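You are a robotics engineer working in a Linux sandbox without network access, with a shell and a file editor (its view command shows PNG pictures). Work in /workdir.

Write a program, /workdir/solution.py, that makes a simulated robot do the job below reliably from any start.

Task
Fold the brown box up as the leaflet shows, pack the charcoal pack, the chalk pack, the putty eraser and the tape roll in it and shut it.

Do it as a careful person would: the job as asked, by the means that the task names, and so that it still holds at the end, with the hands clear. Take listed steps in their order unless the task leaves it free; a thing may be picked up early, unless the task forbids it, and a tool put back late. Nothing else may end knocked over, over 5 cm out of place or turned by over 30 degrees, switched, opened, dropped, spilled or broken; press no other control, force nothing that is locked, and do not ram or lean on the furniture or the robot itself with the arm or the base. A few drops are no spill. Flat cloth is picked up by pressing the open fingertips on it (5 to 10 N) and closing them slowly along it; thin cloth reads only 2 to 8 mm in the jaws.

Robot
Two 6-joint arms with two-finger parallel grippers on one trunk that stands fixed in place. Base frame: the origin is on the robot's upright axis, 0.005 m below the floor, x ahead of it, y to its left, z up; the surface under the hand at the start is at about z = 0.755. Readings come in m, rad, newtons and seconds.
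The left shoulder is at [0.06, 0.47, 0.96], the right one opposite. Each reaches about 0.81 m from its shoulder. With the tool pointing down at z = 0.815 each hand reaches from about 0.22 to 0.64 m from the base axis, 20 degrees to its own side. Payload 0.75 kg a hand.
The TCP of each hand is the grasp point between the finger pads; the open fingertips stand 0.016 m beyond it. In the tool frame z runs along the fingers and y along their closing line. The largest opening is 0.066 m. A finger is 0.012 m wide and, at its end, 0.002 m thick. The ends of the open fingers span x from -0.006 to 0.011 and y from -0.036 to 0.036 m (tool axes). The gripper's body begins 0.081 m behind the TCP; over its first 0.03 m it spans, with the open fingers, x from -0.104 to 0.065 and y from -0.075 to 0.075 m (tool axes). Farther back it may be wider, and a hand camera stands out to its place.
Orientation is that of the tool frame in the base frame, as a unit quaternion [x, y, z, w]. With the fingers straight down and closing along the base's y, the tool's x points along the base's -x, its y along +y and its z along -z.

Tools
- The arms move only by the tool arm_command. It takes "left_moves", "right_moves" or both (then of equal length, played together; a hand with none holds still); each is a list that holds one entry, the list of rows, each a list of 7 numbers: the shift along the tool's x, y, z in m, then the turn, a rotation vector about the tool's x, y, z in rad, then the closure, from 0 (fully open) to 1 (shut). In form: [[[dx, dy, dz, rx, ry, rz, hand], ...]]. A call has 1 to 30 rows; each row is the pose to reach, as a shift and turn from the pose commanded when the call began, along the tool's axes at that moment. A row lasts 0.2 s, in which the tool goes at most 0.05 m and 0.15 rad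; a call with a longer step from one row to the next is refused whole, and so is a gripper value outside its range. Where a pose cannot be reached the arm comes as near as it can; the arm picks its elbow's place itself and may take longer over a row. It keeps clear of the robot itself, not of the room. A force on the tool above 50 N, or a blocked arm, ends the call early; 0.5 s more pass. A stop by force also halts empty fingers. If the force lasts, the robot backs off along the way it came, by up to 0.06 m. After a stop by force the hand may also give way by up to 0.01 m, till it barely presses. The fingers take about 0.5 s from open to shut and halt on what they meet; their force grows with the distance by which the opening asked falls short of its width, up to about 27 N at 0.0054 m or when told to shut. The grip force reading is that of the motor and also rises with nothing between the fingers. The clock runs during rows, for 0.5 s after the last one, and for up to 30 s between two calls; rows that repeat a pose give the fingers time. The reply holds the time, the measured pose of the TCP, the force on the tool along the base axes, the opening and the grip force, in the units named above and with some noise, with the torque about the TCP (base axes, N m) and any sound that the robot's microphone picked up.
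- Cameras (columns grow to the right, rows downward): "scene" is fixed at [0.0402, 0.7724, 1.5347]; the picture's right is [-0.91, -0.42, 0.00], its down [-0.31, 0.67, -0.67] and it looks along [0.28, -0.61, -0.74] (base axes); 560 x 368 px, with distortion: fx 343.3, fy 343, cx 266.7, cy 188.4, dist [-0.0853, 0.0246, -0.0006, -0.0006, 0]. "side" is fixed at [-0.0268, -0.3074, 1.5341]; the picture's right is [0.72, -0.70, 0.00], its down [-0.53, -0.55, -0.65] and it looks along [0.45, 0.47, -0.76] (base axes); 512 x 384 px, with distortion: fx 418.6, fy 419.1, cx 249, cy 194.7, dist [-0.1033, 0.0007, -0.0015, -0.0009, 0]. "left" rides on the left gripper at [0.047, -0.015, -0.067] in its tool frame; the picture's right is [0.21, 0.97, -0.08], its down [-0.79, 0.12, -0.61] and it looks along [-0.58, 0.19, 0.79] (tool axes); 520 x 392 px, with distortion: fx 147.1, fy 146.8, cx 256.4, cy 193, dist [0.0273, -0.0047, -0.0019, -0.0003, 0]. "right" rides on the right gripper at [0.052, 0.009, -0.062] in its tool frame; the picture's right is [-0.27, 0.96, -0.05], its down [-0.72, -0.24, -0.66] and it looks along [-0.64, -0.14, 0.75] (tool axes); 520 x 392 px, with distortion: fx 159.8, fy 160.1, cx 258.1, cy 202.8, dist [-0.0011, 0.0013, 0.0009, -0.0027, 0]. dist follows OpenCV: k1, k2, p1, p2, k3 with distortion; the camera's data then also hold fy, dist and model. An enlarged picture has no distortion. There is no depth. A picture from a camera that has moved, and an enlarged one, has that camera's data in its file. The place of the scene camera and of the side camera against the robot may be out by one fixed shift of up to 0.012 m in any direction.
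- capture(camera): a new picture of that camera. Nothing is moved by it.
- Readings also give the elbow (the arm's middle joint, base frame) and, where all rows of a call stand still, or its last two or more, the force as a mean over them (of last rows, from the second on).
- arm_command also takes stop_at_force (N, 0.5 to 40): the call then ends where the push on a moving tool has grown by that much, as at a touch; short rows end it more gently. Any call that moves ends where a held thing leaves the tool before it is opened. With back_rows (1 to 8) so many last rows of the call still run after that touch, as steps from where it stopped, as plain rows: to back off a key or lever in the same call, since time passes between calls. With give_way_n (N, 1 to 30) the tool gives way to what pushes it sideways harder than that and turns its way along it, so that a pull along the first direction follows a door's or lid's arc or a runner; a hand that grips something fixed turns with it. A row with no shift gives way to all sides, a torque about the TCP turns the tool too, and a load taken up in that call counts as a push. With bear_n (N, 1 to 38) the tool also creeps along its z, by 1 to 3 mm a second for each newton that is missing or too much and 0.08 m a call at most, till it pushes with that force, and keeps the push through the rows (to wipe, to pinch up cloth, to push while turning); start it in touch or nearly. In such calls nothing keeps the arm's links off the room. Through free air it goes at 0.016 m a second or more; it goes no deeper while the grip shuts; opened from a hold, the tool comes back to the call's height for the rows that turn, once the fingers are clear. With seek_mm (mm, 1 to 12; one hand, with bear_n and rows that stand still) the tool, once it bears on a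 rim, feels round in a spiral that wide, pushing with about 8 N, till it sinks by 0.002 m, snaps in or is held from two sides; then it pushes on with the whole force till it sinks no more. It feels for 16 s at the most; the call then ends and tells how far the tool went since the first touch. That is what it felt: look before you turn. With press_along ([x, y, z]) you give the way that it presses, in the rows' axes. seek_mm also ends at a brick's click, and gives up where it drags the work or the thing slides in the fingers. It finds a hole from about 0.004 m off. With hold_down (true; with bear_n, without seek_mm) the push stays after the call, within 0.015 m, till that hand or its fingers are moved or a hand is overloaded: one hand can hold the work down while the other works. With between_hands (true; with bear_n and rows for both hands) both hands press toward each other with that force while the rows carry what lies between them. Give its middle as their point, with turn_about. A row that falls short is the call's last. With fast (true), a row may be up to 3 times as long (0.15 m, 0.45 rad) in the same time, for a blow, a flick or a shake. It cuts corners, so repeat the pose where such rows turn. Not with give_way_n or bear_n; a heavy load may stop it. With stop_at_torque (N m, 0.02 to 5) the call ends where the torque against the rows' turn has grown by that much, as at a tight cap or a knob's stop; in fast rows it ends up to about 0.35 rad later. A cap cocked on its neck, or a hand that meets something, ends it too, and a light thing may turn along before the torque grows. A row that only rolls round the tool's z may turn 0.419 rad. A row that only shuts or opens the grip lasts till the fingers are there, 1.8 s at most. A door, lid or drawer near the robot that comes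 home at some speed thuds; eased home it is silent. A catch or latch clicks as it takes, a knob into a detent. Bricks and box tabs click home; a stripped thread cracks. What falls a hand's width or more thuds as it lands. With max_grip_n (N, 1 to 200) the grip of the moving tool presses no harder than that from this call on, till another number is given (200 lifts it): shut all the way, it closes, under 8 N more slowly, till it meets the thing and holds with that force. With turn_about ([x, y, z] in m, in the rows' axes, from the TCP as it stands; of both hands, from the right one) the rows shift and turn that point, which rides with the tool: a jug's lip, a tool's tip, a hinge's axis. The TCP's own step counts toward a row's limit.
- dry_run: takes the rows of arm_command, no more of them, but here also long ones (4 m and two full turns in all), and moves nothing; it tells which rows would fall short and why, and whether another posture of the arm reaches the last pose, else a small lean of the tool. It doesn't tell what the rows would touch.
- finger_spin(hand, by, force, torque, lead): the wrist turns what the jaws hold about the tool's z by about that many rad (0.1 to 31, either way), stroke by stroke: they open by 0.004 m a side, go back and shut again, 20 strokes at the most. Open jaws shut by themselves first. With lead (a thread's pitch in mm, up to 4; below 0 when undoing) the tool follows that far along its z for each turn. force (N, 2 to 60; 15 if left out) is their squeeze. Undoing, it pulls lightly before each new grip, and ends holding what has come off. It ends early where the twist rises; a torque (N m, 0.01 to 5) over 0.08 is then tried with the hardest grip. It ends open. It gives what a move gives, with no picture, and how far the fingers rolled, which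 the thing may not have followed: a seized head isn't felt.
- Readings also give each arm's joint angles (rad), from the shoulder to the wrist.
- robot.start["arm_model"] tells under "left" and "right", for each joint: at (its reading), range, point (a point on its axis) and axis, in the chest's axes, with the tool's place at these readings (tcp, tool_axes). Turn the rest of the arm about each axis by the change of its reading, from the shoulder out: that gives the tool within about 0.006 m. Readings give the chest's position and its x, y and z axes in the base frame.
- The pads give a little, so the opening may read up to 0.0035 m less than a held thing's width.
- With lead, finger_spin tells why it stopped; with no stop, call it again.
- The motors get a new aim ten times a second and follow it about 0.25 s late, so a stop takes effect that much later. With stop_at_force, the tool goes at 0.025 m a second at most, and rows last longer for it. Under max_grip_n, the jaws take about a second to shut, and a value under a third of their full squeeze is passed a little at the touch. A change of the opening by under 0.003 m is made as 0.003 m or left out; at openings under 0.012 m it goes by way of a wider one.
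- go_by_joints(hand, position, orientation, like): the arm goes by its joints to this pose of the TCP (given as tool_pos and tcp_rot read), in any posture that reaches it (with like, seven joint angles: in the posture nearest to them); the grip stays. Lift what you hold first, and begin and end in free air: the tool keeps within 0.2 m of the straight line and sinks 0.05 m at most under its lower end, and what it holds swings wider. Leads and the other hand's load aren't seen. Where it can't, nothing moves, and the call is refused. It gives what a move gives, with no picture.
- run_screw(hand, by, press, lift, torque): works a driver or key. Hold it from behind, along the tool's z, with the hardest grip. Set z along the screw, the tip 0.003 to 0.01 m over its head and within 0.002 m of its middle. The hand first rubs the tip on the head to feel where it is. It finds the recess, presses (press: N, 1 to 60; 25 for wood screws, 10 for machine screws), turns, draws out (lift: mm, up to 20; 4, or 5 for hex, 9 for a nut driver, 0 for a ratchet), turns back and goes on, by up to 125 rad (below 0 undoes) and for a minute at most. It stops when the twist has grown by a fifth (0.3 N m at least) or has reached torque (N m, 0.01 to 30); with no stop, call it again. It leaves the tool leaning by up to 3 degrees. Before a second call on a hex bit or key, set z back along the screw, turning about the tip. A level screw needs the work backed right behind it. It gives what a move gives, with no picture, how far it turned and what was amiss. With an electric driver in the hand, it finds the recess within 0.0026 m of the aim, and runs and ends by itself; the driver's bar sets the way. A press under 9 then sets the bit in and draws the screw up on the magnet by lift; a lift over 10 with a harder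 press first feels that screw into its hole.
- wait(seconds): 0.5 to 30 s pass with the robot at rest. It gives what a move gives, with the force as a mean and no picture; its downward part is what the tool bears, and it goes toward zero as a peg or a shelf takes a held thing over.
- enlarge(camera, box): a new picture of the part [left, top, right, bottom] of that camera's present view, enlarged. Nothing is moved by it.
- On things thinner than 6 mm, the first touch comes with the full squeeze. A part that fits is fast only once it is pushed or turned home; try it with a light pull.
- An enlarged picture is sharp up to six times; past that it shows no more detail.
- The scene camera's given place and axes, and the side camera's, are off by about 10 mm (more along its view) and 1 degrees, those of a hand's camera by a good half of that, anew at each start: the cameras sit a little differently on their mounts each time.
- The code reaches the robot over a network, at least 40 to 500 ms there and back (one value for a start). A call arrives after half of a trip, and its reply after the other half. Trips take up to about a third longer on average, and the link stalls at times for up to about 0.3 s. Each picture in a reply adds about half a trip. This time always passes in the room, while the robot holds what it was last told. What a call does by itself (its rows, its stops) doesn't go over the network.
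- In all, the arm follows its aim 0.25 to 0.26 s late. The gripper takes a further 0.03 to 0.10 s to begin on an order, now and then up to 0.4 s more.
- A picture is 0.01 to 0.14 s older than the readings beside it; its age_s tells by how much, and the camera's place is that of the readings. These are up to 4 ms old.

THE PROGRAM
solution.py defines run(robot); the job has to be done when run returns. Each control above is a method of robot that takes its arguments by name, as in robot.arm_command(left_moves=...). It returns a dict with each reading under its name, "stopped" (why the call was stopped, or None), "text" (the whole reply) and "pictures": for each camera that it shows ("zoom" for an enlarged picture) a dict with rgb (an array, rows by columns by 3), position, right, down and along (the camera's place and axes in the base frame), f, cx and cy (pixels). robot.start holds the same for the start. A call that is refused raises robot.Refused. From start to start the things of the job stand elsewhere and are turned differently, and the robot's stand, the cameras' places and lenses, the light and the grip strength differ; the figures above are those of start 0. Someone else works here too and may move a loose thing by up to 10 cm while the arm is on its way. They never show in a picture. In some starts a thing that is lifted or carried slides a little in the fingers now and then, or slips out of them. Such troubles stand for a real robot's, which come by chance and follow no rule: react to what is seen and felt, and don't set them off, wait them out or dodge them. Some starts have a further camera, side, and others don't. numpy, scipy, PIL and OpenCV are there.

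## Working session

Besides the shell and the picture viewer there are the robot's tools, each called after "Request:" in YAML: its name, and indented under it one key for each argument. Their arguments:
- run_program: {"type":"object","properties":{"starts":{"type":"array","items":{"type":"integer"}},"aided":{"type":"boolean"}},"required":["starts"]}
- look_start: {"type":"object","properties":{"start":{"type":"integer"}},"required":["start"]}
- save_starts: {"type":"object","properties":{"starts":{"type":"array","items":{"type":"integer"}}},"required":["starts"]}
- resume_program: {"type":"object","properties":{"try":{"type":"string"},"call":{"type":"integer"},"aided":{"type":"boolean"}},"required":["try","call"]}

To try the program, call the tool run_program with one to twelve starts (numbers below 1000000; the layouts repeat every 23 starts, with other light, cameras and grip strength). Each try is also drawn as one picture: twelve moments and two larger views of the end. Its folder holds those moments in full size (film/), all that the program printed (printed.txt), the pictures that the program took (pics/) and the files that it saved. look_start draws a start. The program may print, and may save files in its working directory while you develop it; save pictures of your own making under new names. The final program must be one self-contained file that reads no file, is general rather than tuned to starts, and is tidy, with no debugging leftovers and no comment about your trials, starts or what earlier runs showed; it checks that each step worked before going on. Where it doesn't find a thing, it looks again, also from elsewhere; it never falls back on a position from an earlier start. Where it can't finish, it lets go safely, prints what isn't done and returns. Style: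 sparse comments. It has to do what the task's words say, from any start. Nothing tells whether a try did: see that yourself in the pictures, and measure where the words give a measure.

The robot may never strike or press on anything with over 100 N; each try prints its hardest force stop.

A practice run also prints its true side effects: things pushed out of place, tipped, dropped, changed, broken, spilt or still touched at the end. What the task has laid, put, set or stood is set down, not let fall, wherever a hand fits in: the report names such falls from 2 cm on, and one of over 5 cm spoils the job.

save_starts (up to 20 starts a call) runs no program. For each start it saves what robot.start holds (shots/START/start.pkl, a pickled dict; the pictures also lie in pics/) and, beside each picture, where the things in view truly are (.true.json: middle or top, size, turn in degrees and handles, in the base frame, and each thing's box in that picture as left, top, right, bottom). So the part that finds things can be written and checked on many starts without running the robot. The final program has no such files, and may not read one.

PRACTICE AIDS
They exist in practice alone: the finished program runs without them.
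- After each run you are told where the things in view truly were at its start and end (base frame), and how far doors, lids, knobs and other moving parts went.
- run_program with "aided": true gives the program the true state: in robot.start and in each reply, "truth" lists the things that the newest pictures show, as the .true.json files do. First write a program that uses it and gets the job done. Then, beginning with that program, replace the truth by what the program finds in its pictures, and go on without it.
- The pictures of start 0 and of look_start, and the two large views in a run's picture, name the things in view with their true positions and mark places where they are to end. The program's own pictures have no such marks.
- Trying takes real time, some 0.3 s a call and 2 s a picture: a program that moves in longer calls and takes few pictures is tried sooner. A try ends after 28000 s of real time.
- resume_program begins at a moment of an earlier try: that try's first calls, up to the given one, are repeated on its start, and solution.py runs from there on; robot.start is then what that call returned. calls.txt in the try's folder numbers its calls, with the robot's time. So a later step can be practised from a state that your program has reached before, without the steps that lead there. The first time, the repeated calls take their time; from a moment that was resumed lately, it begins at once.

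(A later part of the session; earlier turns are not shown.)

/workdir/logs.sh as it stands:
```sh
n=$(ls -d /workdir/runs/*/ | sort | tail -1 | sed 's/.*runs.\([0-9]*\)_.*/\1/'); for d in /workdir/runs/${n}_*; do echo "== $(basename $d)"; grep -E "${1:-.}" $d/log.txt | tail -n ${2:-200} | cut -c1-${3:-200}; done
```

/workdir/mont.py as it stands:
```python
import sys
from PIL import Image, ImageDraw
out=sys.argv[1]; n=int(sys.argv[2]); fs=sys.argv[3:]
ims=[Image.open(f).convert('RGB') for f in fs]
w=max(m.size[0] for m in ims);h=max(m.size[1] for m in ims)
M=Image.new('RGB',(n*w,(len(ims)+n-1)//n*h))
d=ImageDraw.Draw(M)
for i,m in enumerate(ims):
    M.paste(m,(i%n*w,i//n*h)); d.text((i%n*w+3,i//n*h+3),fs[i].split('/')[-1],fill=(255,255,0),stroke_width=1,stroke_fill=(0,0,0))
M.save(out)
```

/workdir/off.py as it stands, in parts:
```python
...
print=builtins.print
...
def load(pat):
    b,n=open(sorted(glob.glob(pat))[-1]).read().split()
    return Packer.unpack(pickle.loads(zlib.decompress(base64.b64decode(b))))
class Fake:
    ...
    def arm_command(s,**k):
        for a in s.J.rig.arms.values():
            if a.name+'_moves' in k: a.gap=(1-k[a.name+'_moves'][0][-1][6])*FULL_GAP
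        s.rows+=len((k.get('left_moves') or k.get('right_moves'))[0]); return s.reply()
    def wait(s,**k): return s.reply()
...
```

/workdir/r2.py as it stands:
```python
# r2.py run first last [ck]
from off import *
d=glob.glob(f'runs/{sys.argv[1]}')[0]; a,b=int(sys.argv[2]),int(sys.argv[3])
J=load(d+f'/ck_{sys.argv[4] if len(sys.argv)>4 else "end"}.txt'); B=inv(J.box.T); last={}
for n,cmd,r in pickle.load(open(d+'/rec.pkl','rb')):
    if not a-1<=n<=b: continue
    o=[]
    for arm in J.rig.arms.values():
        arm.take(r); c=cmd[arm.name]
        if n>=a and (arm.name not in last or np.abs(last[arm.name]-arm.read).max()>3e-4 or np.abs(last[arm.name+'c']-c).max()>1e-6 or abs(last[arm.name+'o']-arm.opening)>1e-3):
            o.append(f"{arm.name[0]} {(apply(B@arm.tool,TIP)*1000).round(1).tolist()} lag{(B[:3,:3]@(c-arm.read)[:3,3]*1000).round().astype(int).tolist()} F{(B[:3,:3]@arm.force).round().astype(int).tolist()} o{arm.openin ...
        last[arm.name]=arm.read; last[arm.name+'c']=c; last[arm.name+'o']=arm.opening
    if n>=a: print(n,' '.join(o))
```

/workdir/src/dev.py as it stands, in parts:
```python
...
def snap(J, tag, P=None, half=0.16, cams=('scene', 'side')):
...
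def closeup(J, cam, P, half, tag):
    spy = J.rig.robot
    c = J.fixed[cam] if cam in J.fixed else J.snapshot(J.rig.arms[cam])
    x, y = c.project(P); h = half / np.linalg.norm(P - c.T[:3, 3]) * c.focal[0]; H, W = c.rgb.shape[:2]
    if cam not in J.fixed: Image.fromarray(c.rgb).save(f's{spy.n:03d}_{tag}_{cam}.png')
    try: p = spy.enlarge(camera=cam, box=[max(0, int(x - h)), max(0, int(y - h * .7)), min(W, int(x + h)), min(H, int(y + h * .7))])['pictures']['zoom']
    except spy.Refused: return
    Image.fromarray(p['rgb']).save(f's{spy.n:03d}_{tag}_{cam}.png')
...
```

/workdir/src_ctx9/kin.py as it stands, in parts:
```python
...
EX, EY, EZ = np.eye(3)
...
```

```bash
cd /workdir && python3 r2.py 064_start3 1048 1099 19 2>&1 | cut -c1-150
```

```text
1048 r [-1.0,-74.8,51.9] lag[4,5,24] F[-4,-1,-9] o0.0 g18
1049 r [-0.4,-75.0,52.4] lag[9,5,30] F[-11,-6,4] o0.0 g19
1050 r [1.2,-75.6,46.8] lag[5,3,16] F[-14,-9,8] o0.0 g19
1051 r [3.6,-75.7,46.4] lag[3,3,7] F[11,9,12] o0.0 g18
1052 l [-0.9,315.6,95.3] lag[-109,-68,247] F[4,1,7] o0.0 g13 r [3.6,-75.7,46.4] lag[-3,-7,-14] F[12,8,12] o0.0 g18
1053 l [0.9,113.0,191.9] lag[1,204,-95] F[-10,9,0] o0.0 g13
1054 l [1.1,8.1,120.3] lag[0,101,76] F[-12,12,1] o0.0 g13
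1055 l [1.2,7.7,120.1] lag[2,-2,5] F[-11,12,1] o0.0 g13 r [0.3,-125.8,88.0] lag[-2,43,-55] F[14,9,-10] o0.0 g18
1056 l [1.7,-10.1,85.8] lag[1,16,39] F[-9,13,3] o0.0 g12 r [0.2,-125.9,87.9] lag[4,1,23] F[14,9,-11] o0.0 g18
1057 l [1.7,-10.3,85.5] lag[1,-5,6] F[-9,12,3] o0.0 g12 r [-21.2,-87.3,129.6] lag[17,-45,-33] F[-1,-2,-8] o31.9 g0
1058 l [1.7,-10.3,85.5] lag[1,-5,6] F[-10,12,3] o0.0 g12 r [-20.4,-80.7,119.0] lag[5,-2,41] F[-8,-8,3] o31.9 g0
1059 r [-20.5,-81.2,114.6] lag[3,6,10] F[-12,-10,1] o31.9 g0
1060 r [-20.0,-80.9,117.5] lag[3,2,3] F[-5,-3,-9] o31.9 g0
1061 l [1.4,-10.1,84.9] lag[2,-5,7] F[-9,12,3] o0.0 g13 r [-19.7,-79.4,98.9] lag[7,2,47] F[0,-1,6] o31.9 g0
1062 l [-0.2,-10.0,124.6] lag[3,-5,-33] F[0,2,-9] o0.0 g13 r [-19.8,-79.2,98.6] lag[0,2,3] F[2,1,5] o31.9 g0
1063 l [-17.0,92.1,84.1] lag[26,-105,67] F[11,-9,-6] o0.0 g13
1064 l [-19.1,118.9,75.3] lag[6,-26,22] F[11,-8,-7] o0.0 g13
1065 l [-19.9,119.9,34.9] lag[2,-1,52] F[1,0,5] o0.0 g13
1066 l [-19.9,116.5,37.0] lag[0,4,-2] F[1,2,-8] o0.0 g13
1067 l [-20.3,118.6,36.2] lag[8,-7,17] F[5,-5,0] o0.0 g12
1068 l [-21.3,99.6,35.3] lag[1,19,6] F[-8,8,6] o0.0 g12
1069 l [-20.2,98.7,35.4] lag[3,-2,3] F[-8,8,4] o0.0 g12 r [-19.9,-77.6,99.1] lag[0,0,2] F[-14,-14,3] o32.1 g1
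1070 l [-20.7,98.6,35.3] lag[3,-4,5] F[-7,8,3] o0.0 g12 r [-20.5,-74.3,98.5] lag[3,3,8] F[-9,-13,4] o35.2 g0
1071 l [-20.9,97.7,36.1] lag[3,-4,5] F[-11,9,4] o0.0 g12 r [-19.7,-72.0,93.5] lag[1,4,10] F[-4,-7,6] o35.4 g1
1072 l [-21.1,97.8,36.0] lag[2,-5,7] F[-8,7,2] o0.0 g13 r [-20.6,-71.4,90.2] lag[0,6,9] F[-7,-10,5] o35.4 g0
1073 l [-21.1,97.3,36.4] lag[1,-5,7] F[-5,6,3] o0.0 g12 r [-20.1,-68.4,90.5] lag[-2,4,5] F[3,-2,7] o32.9 g1
1074 l [-21.8,97.2,37.0] lag[2,-6,7] F[-5,5,2] o0.0 g13 r [-19.7,-68.6,86.7] lag[-3,6,6] F[3,-2,7] o33.1 g2
1075 l [-21.4,97.7,37.0] lag[1,-6,8] F[-6,7,2] o0.0 g13 r [-20.6,-68.4,82.8] lag[-4,6,6] F[-4,-12,5] o33.4 g2
1076 l [-20.7,98.8,36.3] lag[0,-7,9] F[-8,8,3] o0.0 g12 r [-23.1,-67.4,78.0] lag[-3,8,8] F[-10,-15,4] o32.1 g2
1077 l [-21.1,98.7,36.0] lag[2,-6,8] F[-8,8,4] o0.0 g13 r [-25.5,-67.6,71.8] lag[0,10,13] F[-5,-10,4] o33.8 g2
1078 l [-21.0,98.8,36.0] lag[2,-6,8] F[-10,10,2] o0.0 g12 r [-23.6,-67.1,72.6] lag[-3,7,6] F[-14,-16,4] o33.4 g2
1079 l [-20.3,98.9,36.0] lag[2,-6,8] F[-11,11,3] o0.0 g12 r [-19.4,-67.9,68.6] lag[-3,8,11] F[-15,-18,4] o33.9 g3
1080 l [-20.2,98.7,36.3] lag[2,-6,8] F[-11,9,3] o0.0 g12 r [-19.8,-68.0,63.9] lag[2,7,12] F[-14,-16,4] o37.5 g2
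1081 l [-20.2,98.7,36.3] lag[2,-6,8] F[-9,9,3] o0.0 g12 r [-18.4,-66.8,60.3] lag[0,5,11] F[-1,-3,6] o37.5 g2
1082 l [-11.5,125.8,74.1] lag[-5,-33,-30] F[-2,0,-10] o0.0 g12 r [-19.5,-64.5,60.7] lag[1,3,4] F[-4,-5,5] o36.9 g0
1083 l [-11.5,125.8,74.1] lag[5,-5,17] F[-3,0,-10] o0.0 g13 r [-10.5,-102.6,84.1] lag[-9,42,-19] F[16,13,-7] o37.0 g0
1084 r [-10.0,-103.8,133.3] lag[3,2,-26] F[-3,-2,-10] o36.9 g0
1085 r [-164.6,-346.0,334.9] lag[148,243,-179] F[11,9,7] o65.8 g0
1086 l [-21.3,-22.0,102.3] lag[4,139,-9] F[-14,16,1] o0.0 g12 r [-164.6,-346.1,334.9] lag[-4,-4,6] F[11,9,7] o65.8 g0
1087 l [-0.4,-61.9,116.9] lag[-18,43,-10] F[-16,29,-5] o0.0 g12
1088 l [-0.6,-61.7,88.4] lag[1,-3,36] F[4,-4,6] o0.0 g12
1089 l [0.0,-62.4,85.7] lag[0,-1,4] F[-17,28,-3] o0.0 g13
1090 l [1.2,-64.0,53.4] lag[2,0,40] F[-4,4,10] o0.0 g12
1091 l [1.5,-64.5,52.1] lag[1,1,-3] F[3,-6,12] o0.0 g13
1092 l [1.6,-64.5,51.3] lag[1,2,-5] F[-13,20,10] o0.0 g12
1093 l [1.5,-64.3,51.3] lag[0,3,-7] F[3,-7,13] o0.0 g12
1094 l [1.6,-64.3,51.2] lag[0,4,-9] F[-12,18,13] o0.0 g12
1095 l [1.7,-64.0,51.0] lag[-1,5,-12] F[-8,12,14] o0.0 g12
1096 l [1.6,-63.8,50.8] lag[-2,6,-16] F[5,-9,20] o0.0 g13
1098 l [1.8,-62.1,95.0] lag[-3,6,-65] F[-1,1,-8] o0.0 g12
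1099 l [-102.9,252.8,335.8] lag[113,-318,-206] F[8,-11,6] o66.0 g0
```

```bash
cd /workdir && python3 r2.py 064_start3 656 684 06 2>&1 | cut -c1-150; sed -n '/^def track/,/^def agreement/p' src/see.py; sed -n '/^def agreement/,/^$/p' src/see.py
```

```text
656 r [-64.1,-102.3,42.1] lag[-6,-44,42] F[-6,-15,9] o66.0 g0
657 l [-19.9,39.2,1.7] lag[-9,5,-11] F[7,-3,22] o0.0 g10 r [-68.0,-83.4,45.9] lag[5,-14,5] F[1,2,4] o47.1 g1
658 l [-20.2,39.1,1.6] lag[-9,5,-11] F[7,-3,20] o0.0 g11 r [-68.0,-85.1,29.6] lag[-3,-2,15] F[2,4,12] o36.4 g10
659 r [-68.1,-85.6,29.2] lag[3,-6,-12] F[-1,2,10] o35.5 g9
660 l [-20.7,37.8,1.6] lag[-8,7,-11] F[6,-5,22] o0.0 g11 r [-68.2,-86.6,27.6] lag[0,-8,-17] F[4,9,9] o35.2 g7
661 l [-21.3,36.1,1.2] lag[-8,8,-10] F[1,-3,2] o0.0 g10 r [-68.7,-90.2,21.7] lag[-2,-8,-17] F[-4,-4,2] o33.4 g3
662 l [-21.3,36.4,1.4] lag[4,-3,8] F[8,-8,24] o0.0 g10 r [-68.7,-90.4,20.2] lag[3,6,23] F[9,15,10] o35.2 g7
663 l [-19.2,38.9,71.1] lag[-10,6,-80] F[-1,-1,-10] o0.0 g11 r [-69.0,-90.4,20.1] lag[-4,-10,-23] F[9,13,11] o35.2 g7
664 l [72.3,-84.3,77.3] lag[-87,115,13] F[-18,14,0] o41.1 g0 r [-68.9,-90.6,20.0] lag[-5,-10,-23] F[2,4,13] o35.5 g8
665 l [72.7,-85.7,43.6] lag[2,-4,43] F[5,-3,5] o41.1 g0
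666 l [71.8,-86.3,32.1] lag[1,-2,16] F[3,-3,6] o41.1 g0
667 l [71.7,-91.3,21.6] lag[1,3,16] F[-16,13,6] o28.3 g1 r [-68.8,-91.0,19.8] lag[-5,-10,-22] F[1,5,13] o34.7 g6
668 l [72.3,-92.2,19.7] lag[4,-5,6] F[4,-5,11] o22.8 g8 r [-68.6,-91.4,19.8] lag[-5,-9,-22] F[3,4,12] o34.7 g6
669 l [72.4,-91.9,19.5] lag[1,3,-2] F[10,-10,12] o22.5 g7 r [-69.6,-92.2,15.9] lag[-4,-9,-19] F[-3,-3,-11] o46.4 g2
670 l [71.8,-92.5,18.7] lag[1,4,-1] F[10,-8,0] o21.5 g7 r [-70.6,-93.1,16.1] lag[14,16,57] F[-6,-1,-6] o45.1 g0
671 l [72.3,-92.4,18.6] lag[4,-4,16] F[-5,4,0] o21.5 g7 r [-71.1,-88.0,22.0] lag[4,1,15] F[10,28,-21] o60.4 g0
672 l [72.3,-92.7,18.8] lag[4,-4,16] F[-5,3,0] o21.3 g8 r [-71.4,-88.1,22.1] lag[6,2,30] F[-5,1,-7] o60.9 g0
673 l [72.3,-92.9,18.9] lag[5,-4,16] F[-2,1,-1] o21.3 g7 r [-71.8,-87.2,22.1] lag[4,4,20] F[-1,4,-6] o61.9 g1
674 l [72.4,-91.0,16.8] lag[5,-6,18] F[-2,1,6] o37.9 g1 r [-71.7,-88.0,21.1] lag[3,6,22] F[-4,0,-2] o59.2 g1
675 l [72.5,-91.4,68.2] lag[3,0,-46] F[0,1,-10] o39.1 g4 r [-71.9,-88.0,21.1] lag[3,6,22] F[-3,-1,-3] o59.2 g0
676 l [68.4,-93.5,100.8] lag[10,-3,2] F[-1,-1,-11] o37.9 g3 r [-71.9,-87.7,21.4] lag[3,6,22] F[-2,1,-4] o59.8 g2
677 l [69.2,-93.0,104.0] lag[8,-2,34] F[-10,8,-3] o37.4 g2 r [-72.3,-86.1,23.3] lag[4,5,20] F[-2,2,-2] o65.3 g0
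678 l [68.8,-93.0,104.0] lag[3,-2,16] F[-9,7,-2] o37.4 g1 r [-72.5,-85.9,23.3] lag[3,6,21] F[8,21,-19] o65.3 g0
679 l [67.4,-94.1,103.6] lag[5,-1,16] F[-5,3,-2] o37.4 g2 r [-73.0,-86.3,23.2] lag[5,7,37] F[-5,0,-6] o65.3 g0
680 l [66.9,-94.2,103.6] lag[3,-2,16] F[-1,0,-1] o37.4 g2 r [-70.5,-84.0,36.7] lag[1,3,8] F[1,0,5] o65.8 g0
681 l [67.5,-95.2,106.4] lag[2,-1,13] F[-4,3,-7] o53.4 g0 r [-70.8,-84.0,35.7] lag[3,5,22] F[1,-1,5] o65.8 g0
682 l [67.4,-95.0,154.4] lag[5,-3,-20] F[0,1,-8] o53.4 g0
683 l [67.2,-95.2,192.1] lag[2,-3,-5] F[-21,16,-7] o53.4 g0
684 l [67.2,-95.3,192.2] lag[1,-2,10] F[-21,16,-7] o53.4 g0 r [-148.6,-530.0,328.8] lag[53,444,-276] F[10,11,7] o65.8 g0
def track(views, box, creases):
    trusted = ~np.any([CARRIED[k] for k in creases] + [np.zeros(len(NAMES))], 0)[EDGE_PANEL]
    guesses = [box] + [search(v, box, (0.024, 0.024), 8 * DEG, 6 * MM)[1] for v in views[:1]]
    found = max((refine(views, g, {}, (12, 7, 4), trusted=trusted) for g in guesses), key=lambda b: agreement(views, b, trusted))
    if agreement(views, found, trusted) < 0.5:
        guesses = [search(v, box, (0.12, 0.12), 40 * DEG, 10 * MM)[1] for v in views]
        found = max([found] + [refine(views, g, {}, (12, 7, 4), trusted=trusted) for g in guesses], key=lambda b: agreement(views, b, trusted))
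    for name, spread in creases.items():
        found = scan(views, found, name, spread)
    return refine(views, found, creases, (6, 4, 3), (3 * MM, 0.02))
def agreement(views, box, chosen=slice(None)):
    """The share of the outline in sight that the pictures show where the box is thought to be."""
    found = expected = 0
    for view in views:
        edges = box.contour(view, chosen)
        edges = pick(edges, ~edges.backed & view.sees(placed(box.frames()[edges.part], edges.local)))
        found, expected = found + len(view.match(edges, 2).px), expected + len(edges.px)
    return found / max(expected, 30)
```

```bash
cd /workdir && grep -E '#(66[0-9]|67[0-9]|68[0-4]) ' runs/064_start3/log.txt | grep -v '! stops so far' | cut -c1-330; cat src/kin.py | sed -n '/^class Kin/,$p'; cat off.py; python3 - <<'E'
import pickle,numpy as np
np.set_printoptions(suppress=True,precision=2,linewidth=200)
for n,c,r in pickle.load(open('runs/064_start3/rec.pkl','rb')):
    if n in (654,655,656,657,658,662,669,670,671,672,680): print(n,np.delete(r['right_joint angles'],2),r['right_tool_pos'],r['right_elbow'])
E
```

```text
  #661 ! stopped in row 2 (right hand): the held thing left the tool; the commanded pose is now the measured one
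#670 TROUBLE 7 stopped in row 3 (right hand): the force on the tool passed its limit at 56 N (the readings are from after the stop); the commanded pose is now the measured one @ lock_front:1587 pinch_front:1570 move:456
class Kinematics:
    UPPER, CRANK, FORE, HAND = 0.305853, 0.195953, 0.3, 0.199744
    TOOL = np.array([[0., 0, 1], [0, 1, 0], [-1, 0, 0]])

    def __init__(self, model, chest):
        self.shoulder = np.round(np.add(model['point'][1], chest), 3)
        self.sense = model['axis'][0][2]
        self.low, self.high = np.delete(np.array(model['range']), 2, 0).T

    def chain(self, q):
        s = self.sense
        waist = rot(EZ * s * q[0])
        elbow = self.shoulder + waist @ rot(EY * (q[1] + self.CRANK)) @ EZ * self.UPPER
        fore = waist @ rot(EY * (q[1] + q[2] - math.pi / 2)) @ rot(EX * s * q[3])
        wrist = elbow + fore[:, 0] * self.FORE
        hand = fore @ rot(EY * q[4]) @ rot(EX * s * q[5])
        axes = np.array([s * EZ, waist[:, 1], waist[:, 1], s * fore[:, 0], fore[:, 1], s * hand[:, 0]])
        points = np.array([self.shoulder, self.shoulder, elbow, wrist, wrist, wrist])
        return pose(hand @ self.TOOL, wrist + hand[:, 0] * self.HAND), axes, points

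    def forward(self, q):
        return self.chain(q)[0]

    def jacobian(self, q):
        T, axes, points = self.chain(q)
        return np.vstack([np.cross(axes, T[:3, 3] - points).T, axes.T])

    def inverse(self, T):
        s = self.sense
        d = T[:3, 3] - T[:3, 2] * self.HAND - self.shoulder
        span = np.linalg.norm(d)
        a, b = self.UPPER, self.FORE
        if not 0.05 < span < a + b - 1e-4:
            return None
        heading = math.atan2(d[1], d[0])
        upper = math.atan2(math.hypot(d[0], d[1]), d[2]) - math.acos((a * a + span ** 2 - b * b) / (2 * a * span))
        bend = math.acos((span ** 2 - a * a - b * b) / (2 * a * b))
        W = (rot(EZ * heading) @ rot(EY * (upper + bend - math.pi / 2))).T @ T[:3, :3] @ self.TOOL.T
        return np.array([s * heading, upper - self.CRANK, bend + self.CRANK, s * math.atan2(W[1, 0], -W[2, 0]),
                         math.acos(np.clip(W[0, 0], -1, 1)), s * math.atan2(W[0, 1], W[0, 2])])

    def margin(self, T):
        q = self.inverse(T)
        return -1.0 if q is None else min((q - self.low).min(), (self.high - q).min(), q[2] - self.CRANK - 0.15, q[4] - 0.15)
# offline helpers: load a checkpoint without the robot
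import pickle, json, glob, os, sys
exec(''.join(open(f'/workdir/src/{p.strip()}.py').read() for p in open('/workdir/src/ORDER')))
import builtins
_p=print
exec(open('/workdir/src/dev.py').read())
print=builtins.print
np.set_printoptions(suppress=True, linewidth=200, precision=3)
def load(pat):
    b,n=open(sorted(glob.glob(pat))[-1]).read().split()
    return Packer.unpack(pickle.loads(zlib.decompress(base64.b64decode(b))))
class Fake:
    """perfect robot for planning tests"""
    class Refused(Exception): pass
    def __init__(s,J): s.J=J; s.n=0; s.rows=0; s.last={}
    def state(s): return ''
    def reply(s):
        s.n+=1; r={'text':'click','stopped':None}
        for a in s.J.rig.arms.values():
            q=(a.aim-a.offsets) if a.aim is not None else a.q; T=a.kin.forward(q); n=a.name
            r[n+'_tcp_rot']=Rotation.from_matrix(T[:3,:3]).as_quat(); r[n+'_tool_pos']=T[:3,3]; r[n+'_joint angles']=np.insert(q,2,0)
            r[n+'_opening']=s.opening(a); r[n+'_ft_force']=[0,0,0]; r[n+'_grip_force']=0
        s.last=r
        return r
    def opening(s,a):
        f=sys._getframe()
        while f:
            if f.f_code.co_name in ('lever','pry'): return 0.0385
            if f.f_code.co_name=='lock_front': return max(a.gap,0.0095)
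            if f.f_code.co_name=='transfer': return max(a.gap,f.f_locals['width'])
            f=f.f_back
        return max(a.gap,0.0025)
    def arm_command(s,**k):
        for a in s.J.rig.arms.values():
            if a.name+'_moves' in k: a.gap=(1-k[a.name+'_moves'][0][-1][6])*FULL_GAP
        s.rows+=len((k.get('left_moves') or k.get('right_moves'))[0]); return s.reply()
    def wait(s,**k): return s.reply()
    def go_by_joints(s,**k): return s.reply()
def offline(pat):
    J=load(pat); J.rig.robot=Fake(J); Job.look=fake_look
    return J
def show(J,arm,tag=''):
    T=inv(J.box.T)@arm.goal
    print(tag,arm.name,'tip',np.round(apply(T,TIP)*1000),'z',T[:3,2].round(2),'x',T[:3,0].round(2),'q',arm.aim.round(2),'clear',round(J.clearance_test(arm,True)(arm.aim,arm.gap)*1000))
def verbose():
    ap=Mover.approach
    def f(J,arm,*a,**k): ap(J,arm,*a,**k); show(J,arm,sys._getframe(1).f_code.co_name)
    Mover.approach=f

def fake_look(J,creases,target=None):
    global track,agreement
    ag=agreement; agreement=lambda *a:1; keep=track; track=lambda v,b,c:b; Job.snapshot=lambda *a:None; Job.overviews=lambda *a:[]
    try: real_look(J,creases,target)
    finally: track=keep; agreement=ag
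def layout(n):
    s=pickle.load(open(f'/workdir/shots/{n}/start.pkl','rb')); th={}
    for f in glob.glob(f'/workdir/shots/{n}/pics/*.true.json'):
        for t in json.load(open(f))['things']: th[t['name']]=t
    class R: start=s
    J=Job(R); J.rig.robot=Fake(J); Job.look=fake_look; d=pickle.load(open('/workdir/layouts.pkl','rb'))[n]
    J.box=Box(d['T']); J.board=Thing(*d['board']); J.edge=d['edge']; J.rig.robot.th=th
    b=th['brown box']; J.frame=d['T']@inv(pose(rot(EZ*b['yaw']*DEG),b['centre'])); true_things(J)
    J.wake(); J.park(J.right); J.park(J.left)
    return J
def why(J,arm,poses,gap=FULL_GAP,**k):
    c=J.clearance_test(arm,True,**k); out=[]
    for T in poses:
        q=arm.kin.inverse(T)
        out.append('none' if q is None else f"m{arm.kin.margin(T):.2f}(j{np.argmin(np.minimum(q-arm.kin.low,arm.kin.high-q))}) c{c(q,gap)*1000:.0f}")
    return ' | '.join(out)
654 [ 0.73 -0.3   1.74 -0.07  1.66  0.72] [0.2719, -0.2977, 1.105] [0.036, -0.4919, 1.264]
655 [ 1.03  0.66  1.66  1.79  0.31 -0.62] [0.3174, 0.0727, 0.8334] [0.1799, -0.2719, 1.1601]
656 [ 1.07  0.86  1.41  1.69  0.27 -0.48] [0.3255, 0.1226, 0.7979] [0.188, -0.236, 1.1101]
657 [ 1.09  0.89  1.33  1.58  0.26 -0.36] [0.3219, 0.1417, 0.8023] [0.1851, -0.2291, 1.1012]
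658 [1.1  0.93 1.23 0.89 0.26 0.33] [0.3242, 0.1445, 0.7928] [0.184, -0.224, 1.0933]
662 [1.1  0.93 1.24 0.9  0.27 0.29] [0.324, 0.1392, 0.7833] [0.186, -0.224, 1.0909]
669 [1.1  0.94 1.25 0.85 0.26 0.32] [0.323, 0.1379, 0.7796] [0.1848, -0.2228, 1.09]
670 [1.11 0.93 1.27 0.9  0.23 0.26] [0.3215, 0.1368, 0.78] [0.1819, -0.223, 1.0931]
671 [1.11 0.93 1.26 0.92 0.23 0.24] [0.3208, 0.1416, 0.7855] [0.181, -0.223, 1.0929]
672 [1.12 0.92 1.26 0.91 0.21 0.24] [0.3203, 0.1416, 0.7859] [0.1799, -0.2229, 1.0939]
680 [1.13 0.9  1.26 0.79 0.21 0.33] [0.3205, 0.1466, 0.8016] [0.1769, -0.224, 1.0999]
```

```bash
cd /workdir && grep -E '#(669|67[0-9]|68[0-1]) ' runs/064_start3/log.txt | grep -v 'N$' | cut -c1-330; sed -n '668,672p' runs/064_start3/calls.txt | cut -c1-250; python3 - <<'E'
import pickle,numpy as np
np.set_printoptions(suppress=True,precision=4,linewidth=200)
for n,c,r in pickle.load(open('runs/064_start3/rec.pkl','rb')):
    if 667<=n<=673: print(n,c['right'][:3,3],r['right_tool_pos'],r['right_ft_force'],r['right_moment'],r['time_s'])
E
```

```text
  #670 ! stops so far: 1, the hardest at 56 N | stopped in row 3 (right hand): the force on the tool passed its limit at 56 N (the readings are from after the stop); the commanded pose is now the measured one
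#670 TROUBLE 7 stopped in row 3 (right hand): the force on the tool passed its limit at 56 N (the readings are from after the stop); the commanded pose is now the measured one @ lock_front:1587 pinch_front:1570 move:456
  #672 ! stops so far: 2, the hardest at 56 N | stopped in row 3 (right hand): the force on the tool passed its limit at 53 N (the readings are from after the stop); the commanded pose is now the measured one
  #673 ! stops so far: 3, the hardest at 57 N | stopped in row 4 (right hand): the force on the tool passed its limit at 57 N (the readings are from after the stop); the commanded pose is now the measured one
  #677 ! stops so far: 4, the hardest at 88 N | stopped in row 3 (right hand): the force on the tool passed its limit at 88 N (the readings are from after the stop); the commanded pose is now the measured one
  #679 ! stops so far: 5, the hardest at 88 N | stopped in row 3 (right hand): the force on the tool passed its limit at 50 N (the readings are from after the stop); the commanded pose is now the measured one
  #680 ! stops so far: 6, the hardest at 88 N | stopped in row 4 (right hand): the force on the tool passed its limit at 71 N (the readings are from after the stop); the commanded pose is now the measured one
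668 1405.3 s arm_command
669 1407.1 s arm_command
670 1408.1 s arm_command
671 1409.5 s arm_command
672 1410.5 s arm_command
667 [0.3193 0.129  0.7604] [0.324, 0.1387, 0.7829] [1.3, 5.1, 12.7] [0.28, -0.06, -0.34] 1403.8
668 [0.3193 0.129  0.7604] [0.3242, 0.1383, 0.7829] [2.5, 4.0, 12.4] [0.24, -0.02, -0.3] 1405.3
669 [0.3193 0.129  0.7604] [0.323, 0.1379, 0.7796] [-2.5, -3.3, -10.9] [0.41, -0.9, -0.53] 1407.1
670 [0.3355 0.1526 0.8374] [0.3215, 0.1368, 0.78] [-6.3, -1.2, -6.4] [1.37, -1.57, -1.29] 1408.1
671 [0.3248 0.1427 0.8008] [0.3208, 0.1416, 0.7855] [10.2, 28.0, -21.0] [1.49, -1.77, -1.31] 1409.5
672 [0.3258 0.1439 0.8158] [0.3203, 0.1416, 0.7859] [-4.8, 1.1, -7.3] [1.44, -1.21, -0.94] 1410.5
673 [0.3235 0.1474 0.8069] [0.3197, 0.1431, 0.7866] [-1.1, 3.5, -5.7] [0.92, -1.16, -0.86] 1411.8
```

```bash
cd /workdir && cat build.py | head -40; cat > src/e1.py <<'E'
def experiment(J,rig,L,R,spy):
    def show(tag):
        r=spy.last; print(tag, (np.array(r['right_tool_pos'])*1000).round(1), r['right_ft_force'], r['right_moment'], r['right_opening'], r['right_grip_force'], np.round(r['right_joint angles'],2).tolist(), r['stopped'])
    spy.wait(seconds=1); show('start')
    P=np.array(spy.last['right_tool_pos'])
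    for cam,box in (('side',None),('scene',None)):
        closeup(J,cam,P,0.07,'a')
    snap(J,'a',cams=('right',))
    for k in range(6):
        spy.arm_command(right_moves=[[[0,0,-0.004,0,0,0,0.3]]*3]); show('back')
    snap(J,'b',cams=('right',))
E
python3 build.py src/e1.py runs/064_start3/ck_06.txt
```

```text
import sys,glob,pickle,os
# build.py exp.py [checkpoint file [call]]
parts=[l.strip() for l in open('src/ORDER')]
s=''.join(open(f'src/{p}.py').read() for p in parts)
if len(sys.argv)>1:
    s+=open('src/dev.py').read()
    s+='\nCHECK=%r\n'%(open(glob.glob(sys.argv[2])[0]).read() if len(sys.argv)>2 else None)
    if len(sys.argv)>3:
        rec=[r for r in pickle.load(open(os.path.dirname(glob.glob(sys.argv[2])[0])+'/rec.pkl','rb')) if r[0]==int(sys.argv[3])]
        s+='REC=pickle.loads(%r)\n'%pickle.dumps(rec)
    s+=open(sys.argv[1]).read()
open('solution.py','w').write(s)
compile(s,'solution.py','exec')
```

Request:
resume_program:
  try: "064_start3"
  call: 669
  aided: true

```text
start 3: the program ran to its end; ended at 1416 s after 11 calls; force stops 2, the hardest at 50 N; side effects: kit box front is still touched; kit box inner is still touched; white table is still touched; picture: runs/068_start3/film.png
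truly, at the start (base frame, m): brown box middle [0.51, 0.186, 0.755], turned -5.0 degrees; charcoal pack middle [0.556, -0.102, 0.769], turned -97.0 degrees; brown box inside top [0.511, 0.187, 0.756], turned -5.0 degrees; chalk pack middle [0.482, -0.124, 0.77], turned -99.0 degrees; putty eraser middle [0.417, -0.101, 0.769], turned -161.0 degrees; tape roll middle [0.329, -0.13, 0.77], turned 32.0 degrees; narrow green board middle [0.458, -0.114, 0.757], turned -83.0 degrees; red drape middle [0.437, -0.332, 0.772], its own corners [[0.405, -0.315, 0.754], [0.357, -0.383, 0.77], [0.509, -0.391, 0.754], [0.461, -0.243, 0.754]], 29% lying open; brown box inner wall middle [0.495, 0.016, 0.755], turned to 0.0 degrees (shut 90.0, open 0.0); brown box wall top middle [0.497, 0.041, 0.755], turned to -0.0 degrees (shut 90.0, open 0.0); brown box left front ear middle [0.386, 0.075, 0.755], turned to -0.0 degrees (shut 90.0, open 0.0); brown box front wall middle [0.5, 0.067, 0.755], turned to -0.0 degrees (shut 90.0, open 0.0); wooden tray middle [0.634, -0.342, 0.765], turned -92.0 degrees; brown box left side middle [0.397, 0.196, 0.755], turned to 0.0 degrees (shut 90.0, open 0.0); brown box right front ear middle [0.613, 0.054, 0.755], turned to -0.0 degrees (shut 90.0, open 0.0); brown box left back ear middle [0.408, 0.314, 0.755], turned to 0.0 degrees (shut 90.0, open 0.0)
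truly, at the end (base frame, m): brown box middle [0.402, 0.231, 0.755], turned 1.0 degrees; charcoal pack middle [0.556, -0.102, 0.769], turned -97.0 degrees; brown box inside top [0.402, 0.233, 0.756], turned 1.0 degrees; chalk pack middle [0.482, -0.124, 0.77], turned -99.0 degrees; putty eraser middle [0.417, -0.101, 0.769], turned -161.0 degrees; tape roll middle [0.329, -0.13, 0.77], turned 32.0 degrees; brown box left front ear middle [0.34, 0.137, 0.778], turned to 89.9 degrees (shut 90.0, open 0.0); brown box right front ear middle [0.468, 0.139, 0.778], turned to 89.9 degrees (shut 90.0, open 0.0); brown box front wall middle [0.404, 0.135, 0.777], turned to 90.4 degrees (shut 90.0, open 0.0); brown box inner wall middle [0.404, 0.148, 0.786], turned to 129.6 degrees (shut 90.0, open 0.0); brown box wall top middle [0.404, 0.137, 0.803], turned to 23.8 degrees (shut 90.0, open 0.0); brown box right side middle [0.495, 0.233, 0.777], turned to 87.7 degrees (shut 90.0, open 0.0); brown box left side middle [0.31, 0.23, 0.777], turned to 87.7 degrees (shut 90.0, open 0.0); brown box right back ear middle [0.493, 0.352, 0.777], turned to -1.1 degrees (shut 90.0, open 0.0); brown box left back ear middle [0.307, 0.348, 0.777], turned to -1.0 degrees (shut 90.0, open 0.0); brown box back wall middle [0.4, 0.351, 0.755], turned to -0.0 degrees (shut 90.0, open 0.0)
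truly, parts that move: brown box inner wall turns from 90 (shut) to 0 (open) degrees: 0 at the start, 0 to 129.6 on the way, 129.6 at the end; brown box wall top turns from 90 (shut) to 0 (open) degrees: -0 at the start, -0.1 to 23.9 on the way, 23.8 at the end; brown box left front ear turns from 90 (shut) to 0 (open) degrees: -0 at the start, -2.7 to 145.4 on the way, 89.9 at the end; brown box front wall turns from 90 (shut) to 0 (open) degrees: -0 at the start, -3.2 to 90.5 on the way, 90.4 at the end; brown box left side turns from 90 (shut) to 0 (open) degrees: 0 at the start, 0 to 136.7 on the way, 87.7 at the end; brown box right front ear turns from 90 (shut) to 0 (open) degrees: -0 at the start, -4.7 to 146.6 on the way, 89.9 at the end; brown box left back ear turns from 90 (shut) to 0 (open) degrees: 0 at the start, -2.7 to 1 on the way, -1 at the end; brown box back wall turns from 90 (shut) to 0 (open) degrees: -0 at the start, -1.5 to 0.8 on the way, -0 at the end
```

```bash
cd /workdir && ./logs.sh . 70 250; python3 mont.py v/m.png 2 runs/068_start3/s6*.png
```

```text
== 068_start3
start [323.2 137.9 779.8] [-3.7, -3.0, -12.3] [0.45, -0.87, -0.46] 0.0464 2.0 [1.1, 0.94, 0.0, 1.25, 0.85, 0.26, 0.32] None
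back [323. 138. 780.] [9.0, 19.8, -19.8] [0.28, -1.08, -0.38] 0.0469 3.4 [1.1, 0.94, 0.0, 1.25, 0.87, 0.26, 0.3] None
back [322.4 136.7 779.5] [17.0, 34.4, -29.2] [0.75, -1.05, -0.09] 0.0453 0.1 [1.1, 0.93, 0.0, 1.26, 0.91, 0.25, 0.26] None
  #653 ! stopped in row 2 (right hand): the force on the tool passed its limit at 50 N (the readings are from after the stop); the commanded pose is now the measured one
back [322.1 136.8 779.5] [-2.6, -1.8, -2.9] [0.82, -0.92, -0.79] 0.0449 0.2 [1.11, 0.93, 0.0, 1.26, 0.9, 0.24, 0.26] stopped in row 2 (right hand): the force on the tool passed its limit at 50 N (the readings are from after the stop); the commanded p
back [322.  136.9 779.5] [8.7, 19.5, -10.7] [0.63, -0.99, -0.69] 0.0449 0.1 [1.11, 0.93, 0.0, 1.26, 0.91, 0.24, 0.25] None
back [321.4 136.3 779.5] [17.7, 36.3, -22.6] [1.16, -0.93, -0.35] 0.0442 0.0 [1.11, 0.93, 0.0, 1.27, 0.92, 0.23, 0.22] None
  #656 ! stopped in row 2 (right hand): the force on the tool passed its limit at 50 N (the readings are from after the stop); the commanded pose is now the measured one
back [320.9 136.6 780. ] [-2.9, 1.7, -6.8] [1.19, -1.14, -0.82] 0.0449 0.1 [1.11, 0.92, 0.0, 1.28, 0.92, 0.22, 0.22] stopped in row 2 (right hand): the force on the tool passed its limit at 50 N (the readings are from after the stop); the commanded p
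CHECKPOINT end call 657
```

View /workdir/v/m.png

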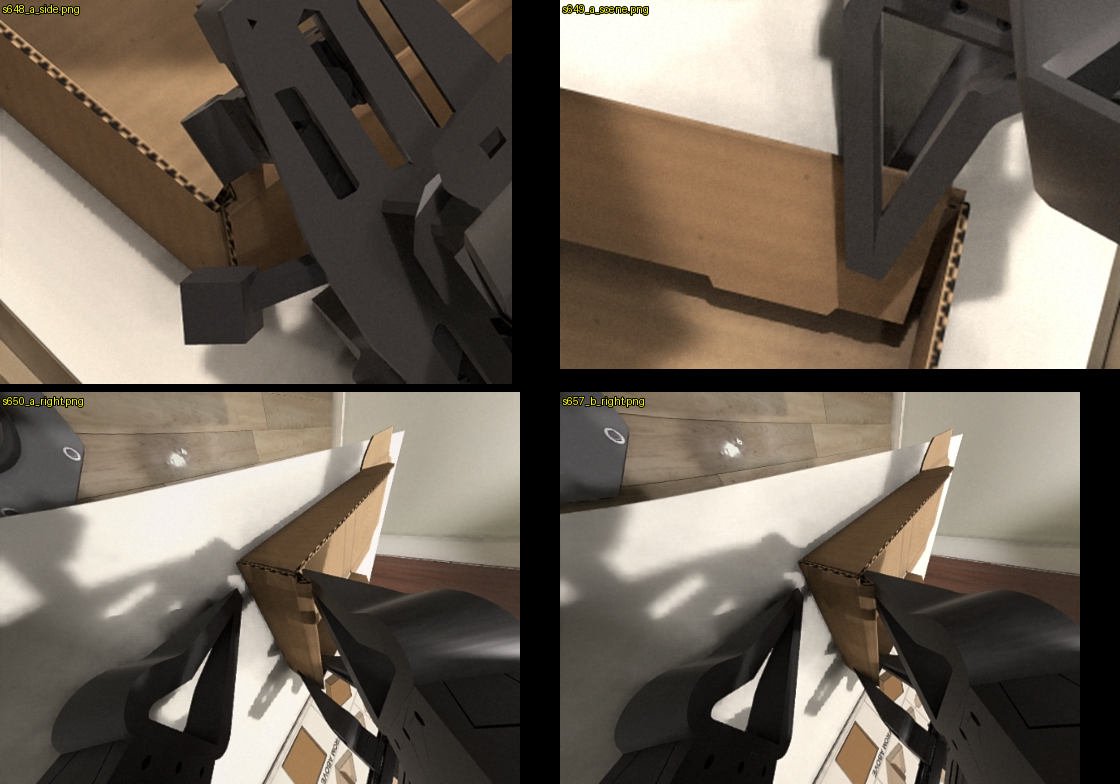

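```bash
cd /workdir && cat > src/e1.py <<'E'
def experiment(J,rig,L,R,spy):
    def show(tag):
        r=spy.last; print(tag, (np.array(r['right_tool_pos'])*1000).round(1), r['right_ft_force'], r['right_moment'], r['right_opening'], r['right_grip_force'], np.round(r['right_joint angles'],3).tolist(), bool(r['stopped']))
    spy.wait(seconds=1); show('start')
    for k in range(8):
        Rm=Rotation.from_quat(spy.last['right_tcp_rot']).as_matrix()
        spy.arm_command(right_moves=[[[*(Rm.T@EZ*0.006).tolist(),0,0,0,0.3 if k<5 else 0.45]]*3]); show('up')
E
python3 build.py src/e1.py runs/064_start3/ck_06.txt
```

```text
(no output)
```

Request:
resume_program:
  try: "064_start3"
  call: 669

```text
start 3: the program ran to its end; ended at 1419 s after 9 calls; force stops 1, the hardest at 50 N; side effects: kit box front is still touched; kit box inner is still touched; picture: runs/069_start3/film.png
truly, at the start (base frame, m): brown box middle [0.51, 0.186, 0.755], turned -5.0 degrees; charcoal pack middle [0.556, -0.102, 0.769], turned -97.0 degrees; brown box inside top [0.511, 0.187, 0.756], turned -5.0 degrees; chalk pack middle [0.482, -0.124, 0.77], turned -99.0 degrees; putty eraser middle [0.417, -0.101, 0.769], turned -161.0 degrees; tape roll middle [0.329, -0.13, 0.77], turned 32.0 degrees; narrow green board middle [0.458, -0.114, 0.757], turned -83.0 degrees; red drape middle [0.437, -0.332, 0.772], its own corners [[0.405, -0.315, 0.754], [0.357, -0.383, 0.77], [0.509, -0.391, 0.754], [0.461, -0.243, 0.754]], 29% lying open; brown box inner wall middle [0.495, 0.016, 0.755], turned to 0.0 degrees (shut 90.0, open 0.0); brown box wall top middle [0.497, 0.041, 0.755], turned to -0.0 degrees (shut 90.0, open 0.0); brown box left front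 ear middle [0.386, 0.075, 0.755], turned to -0.0 degrees (shut 90.0, open 0.0); brown box front wall middle [0.5, 0.067, 0.755], turned to -0.0 degrees (shut 90.0, open 0.0); wooden tray middle [0.634, -0.342, 0.765], turned -92.0 degrees; brown box left side middle [0.397, 0.196, 0.755], turned to 0.0 degrees (shut 90.0, open 0.0); brown box right front ear middle [0.613, 0.054, 0.755], turned to -0.0 degrees (shut 90.0, open 0.0); brown box left back ear middle [0.408, 0.314, 0.755], turned to 0.0 degrees (shut 90.0, open 0.0)
truly, at the end (base frame, m): brown box middle [0.401, 0.23, 0.755], turned 2.0 degrees; charcoal pack middle [0.556, -0.102, 0.769], turned -97.0 degrees; brown box inside top [0.401, 0.232, 0.757], turned 2.0 degrees; chalk pack middle [0.482, -0.124, 0.77], turned -99.0 degrees; putty eraser middle [0.417, -0.101, 0.769], turned -161.0 degrees; tape roll middle [0.329, -0.13, 0.77], turned 32.0 degrees; brown box left front ear middle [0.34, 0.135, 0.779], turned to 89.8 degrees (shut 90.0, open 0.0); brown box front wall middle [0.404, 0.134, 0.778], turned to 90.4 degrees (shut 90.0, open 0.0); brown box wall top middle [0.404, 0.135, 0.804], turned to 23.8 degrees (shut 90.0, open 0.0); brown box inner wall middle [0.404, 0.146, 0.787], turned to 130.0 degrees (shut 90.0, open 0.0); brown box right side middle [0.494, 0.233, 0.778], turned to 87.8 degrees (shut 90.0, open 0.0); brown box left side middle [0.309, 0.228, 0.778], turned to 87.8 degrees (shut 90.0, open 0.0); brown box right back ear middle [0.491, 0.351, 0.777], turned to -1.1 degrees (shut 90.0, open 0.0); brown box left back ear middle [0.305, 0.346, 0.777], turned to -1.0 degrees (shut 90.0, open 0.0); brown box back wall middle [0.398, 0.349, 0.755], turned to -0.0 degrees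 (shut 90.0, open 0.0); narrow green board middle [0.458, -0.114, 0.757], turned -83.0 degrees
truly, parts that move: brown box inner wall turns from 90 (shut) to 0 (open) degrees: 0 at the start, 0 to 130 on the way, 130 at the end; brown box wall top turns from 90 (shut) to 0 (open) degrees: -0 at the start, -0 to 23.9 on the way, 23.8 at the end; brown box left front ear turns from 90 (shut) to 0 (open) degrees: -0 at the start, -0 to 89.9 on the way, 89.8 at the end; brown box front wall turns from 90 (shut) to 0 (open) degrees: -0 at the start, -0 to 90.5 on the way, 90.4 at the end; brown box left side turns from 90 (shut) to 0 (open) degrees: 0 at the start, 0 to 87.8 on the way, 87.8 at the end; brown box right front ear turns from 90 (shut) to 0 (open) degrees: -0 at the start, -0 to -0 on the way, -0 at the end; brown box left back ear turns from 90 (shut) to 0 (open) degrees: 0 at the start, -1 to 0 on the way, -1 at the end; brown box right side turns from 90 (shut) to 0 (open) degrees: 87.1 at the start, 87.1 to 87.8 on the way, 87.8 at the end
```

```bash
cd /workdir && ./logs.sh . 70 250
```

```text
== 069_start3
start [323.2 137.9 779.8] [-3.7, -3.0, -12.3] [0.45, -0.87, -0.46] 0.0464 2.0 [1.103, 0.935, 0.0, 1.246, 0.852, 0.264, 0.323] False
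up [322.9 138.1 780. ] [-1.7, 3.3, -18.0] [0.97, -1.46, -0.87] 0.046 1.1 [1.105, 0.934, 0.0, 1.243, 0.82, 0.264, 0.347] False
up [322.8 138.2 780.2] [7.1, 19.7, -26.7] [1.03, -1.59, -0.61] 0.0464 1.8 [1.107, 0.934, 0.0, 1.243, 0.813, 0.265, 0.354] False
up [322.8 138.  779.9] [13.9, 31.7, -33.6] [1.09, -1.49, -0.64] 0.0453 0.1 [1.107, 0.934, 0.0, 1.243, 0.801, 0.265, 0.363] False
  #651 ! stopped in row 2 (right hand): the force on the tool passed its limit at 50 N (the readings are from after the stop); the commanded pose is now the measured one
up [322.1 138.2 779.7] [-1.8, -0.9, -2.2] [0.65, -0.84, -0.78] 0.0449 0.1 [1.108, 0.934, 0.0, 1.241, 0.778, 0.262, 0.382] True
up [322.5 137.7 781. ] [-0.3, 3.1, -4.5] [0.37, -0.27, -0.26] 0.0444 0.1 [1.108, 0.932, 0.0, 1.239, 0.752, 0.267, 0.414] False
up [321.9 137.7 782.7] [9.5, 16.5, -9.0] [0.17, -0.22, -0.26] 0.0362 0.9 [1.108, 0.929, 0.0, 1.241, 0.763, 0.272, 0.405] False
up [322.  135.7 782.9] [9.1, 15.5, -11.2] [0.21, -0.18, -0.26] 0.0362 0.9 [1.107, 0.923, 0.0, 1.244, 0.728, 0.279, 0.44] False
up [321.7 135.2 786.5] [10.7, 17.4, -12.7] [0.2, -0.25, -0.23] 0.0358 0.1 [1.107, 0.915, 0.0, 1.246, 0.7, 0.29, 0.466] False
CHECKPOINT end call 655
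```

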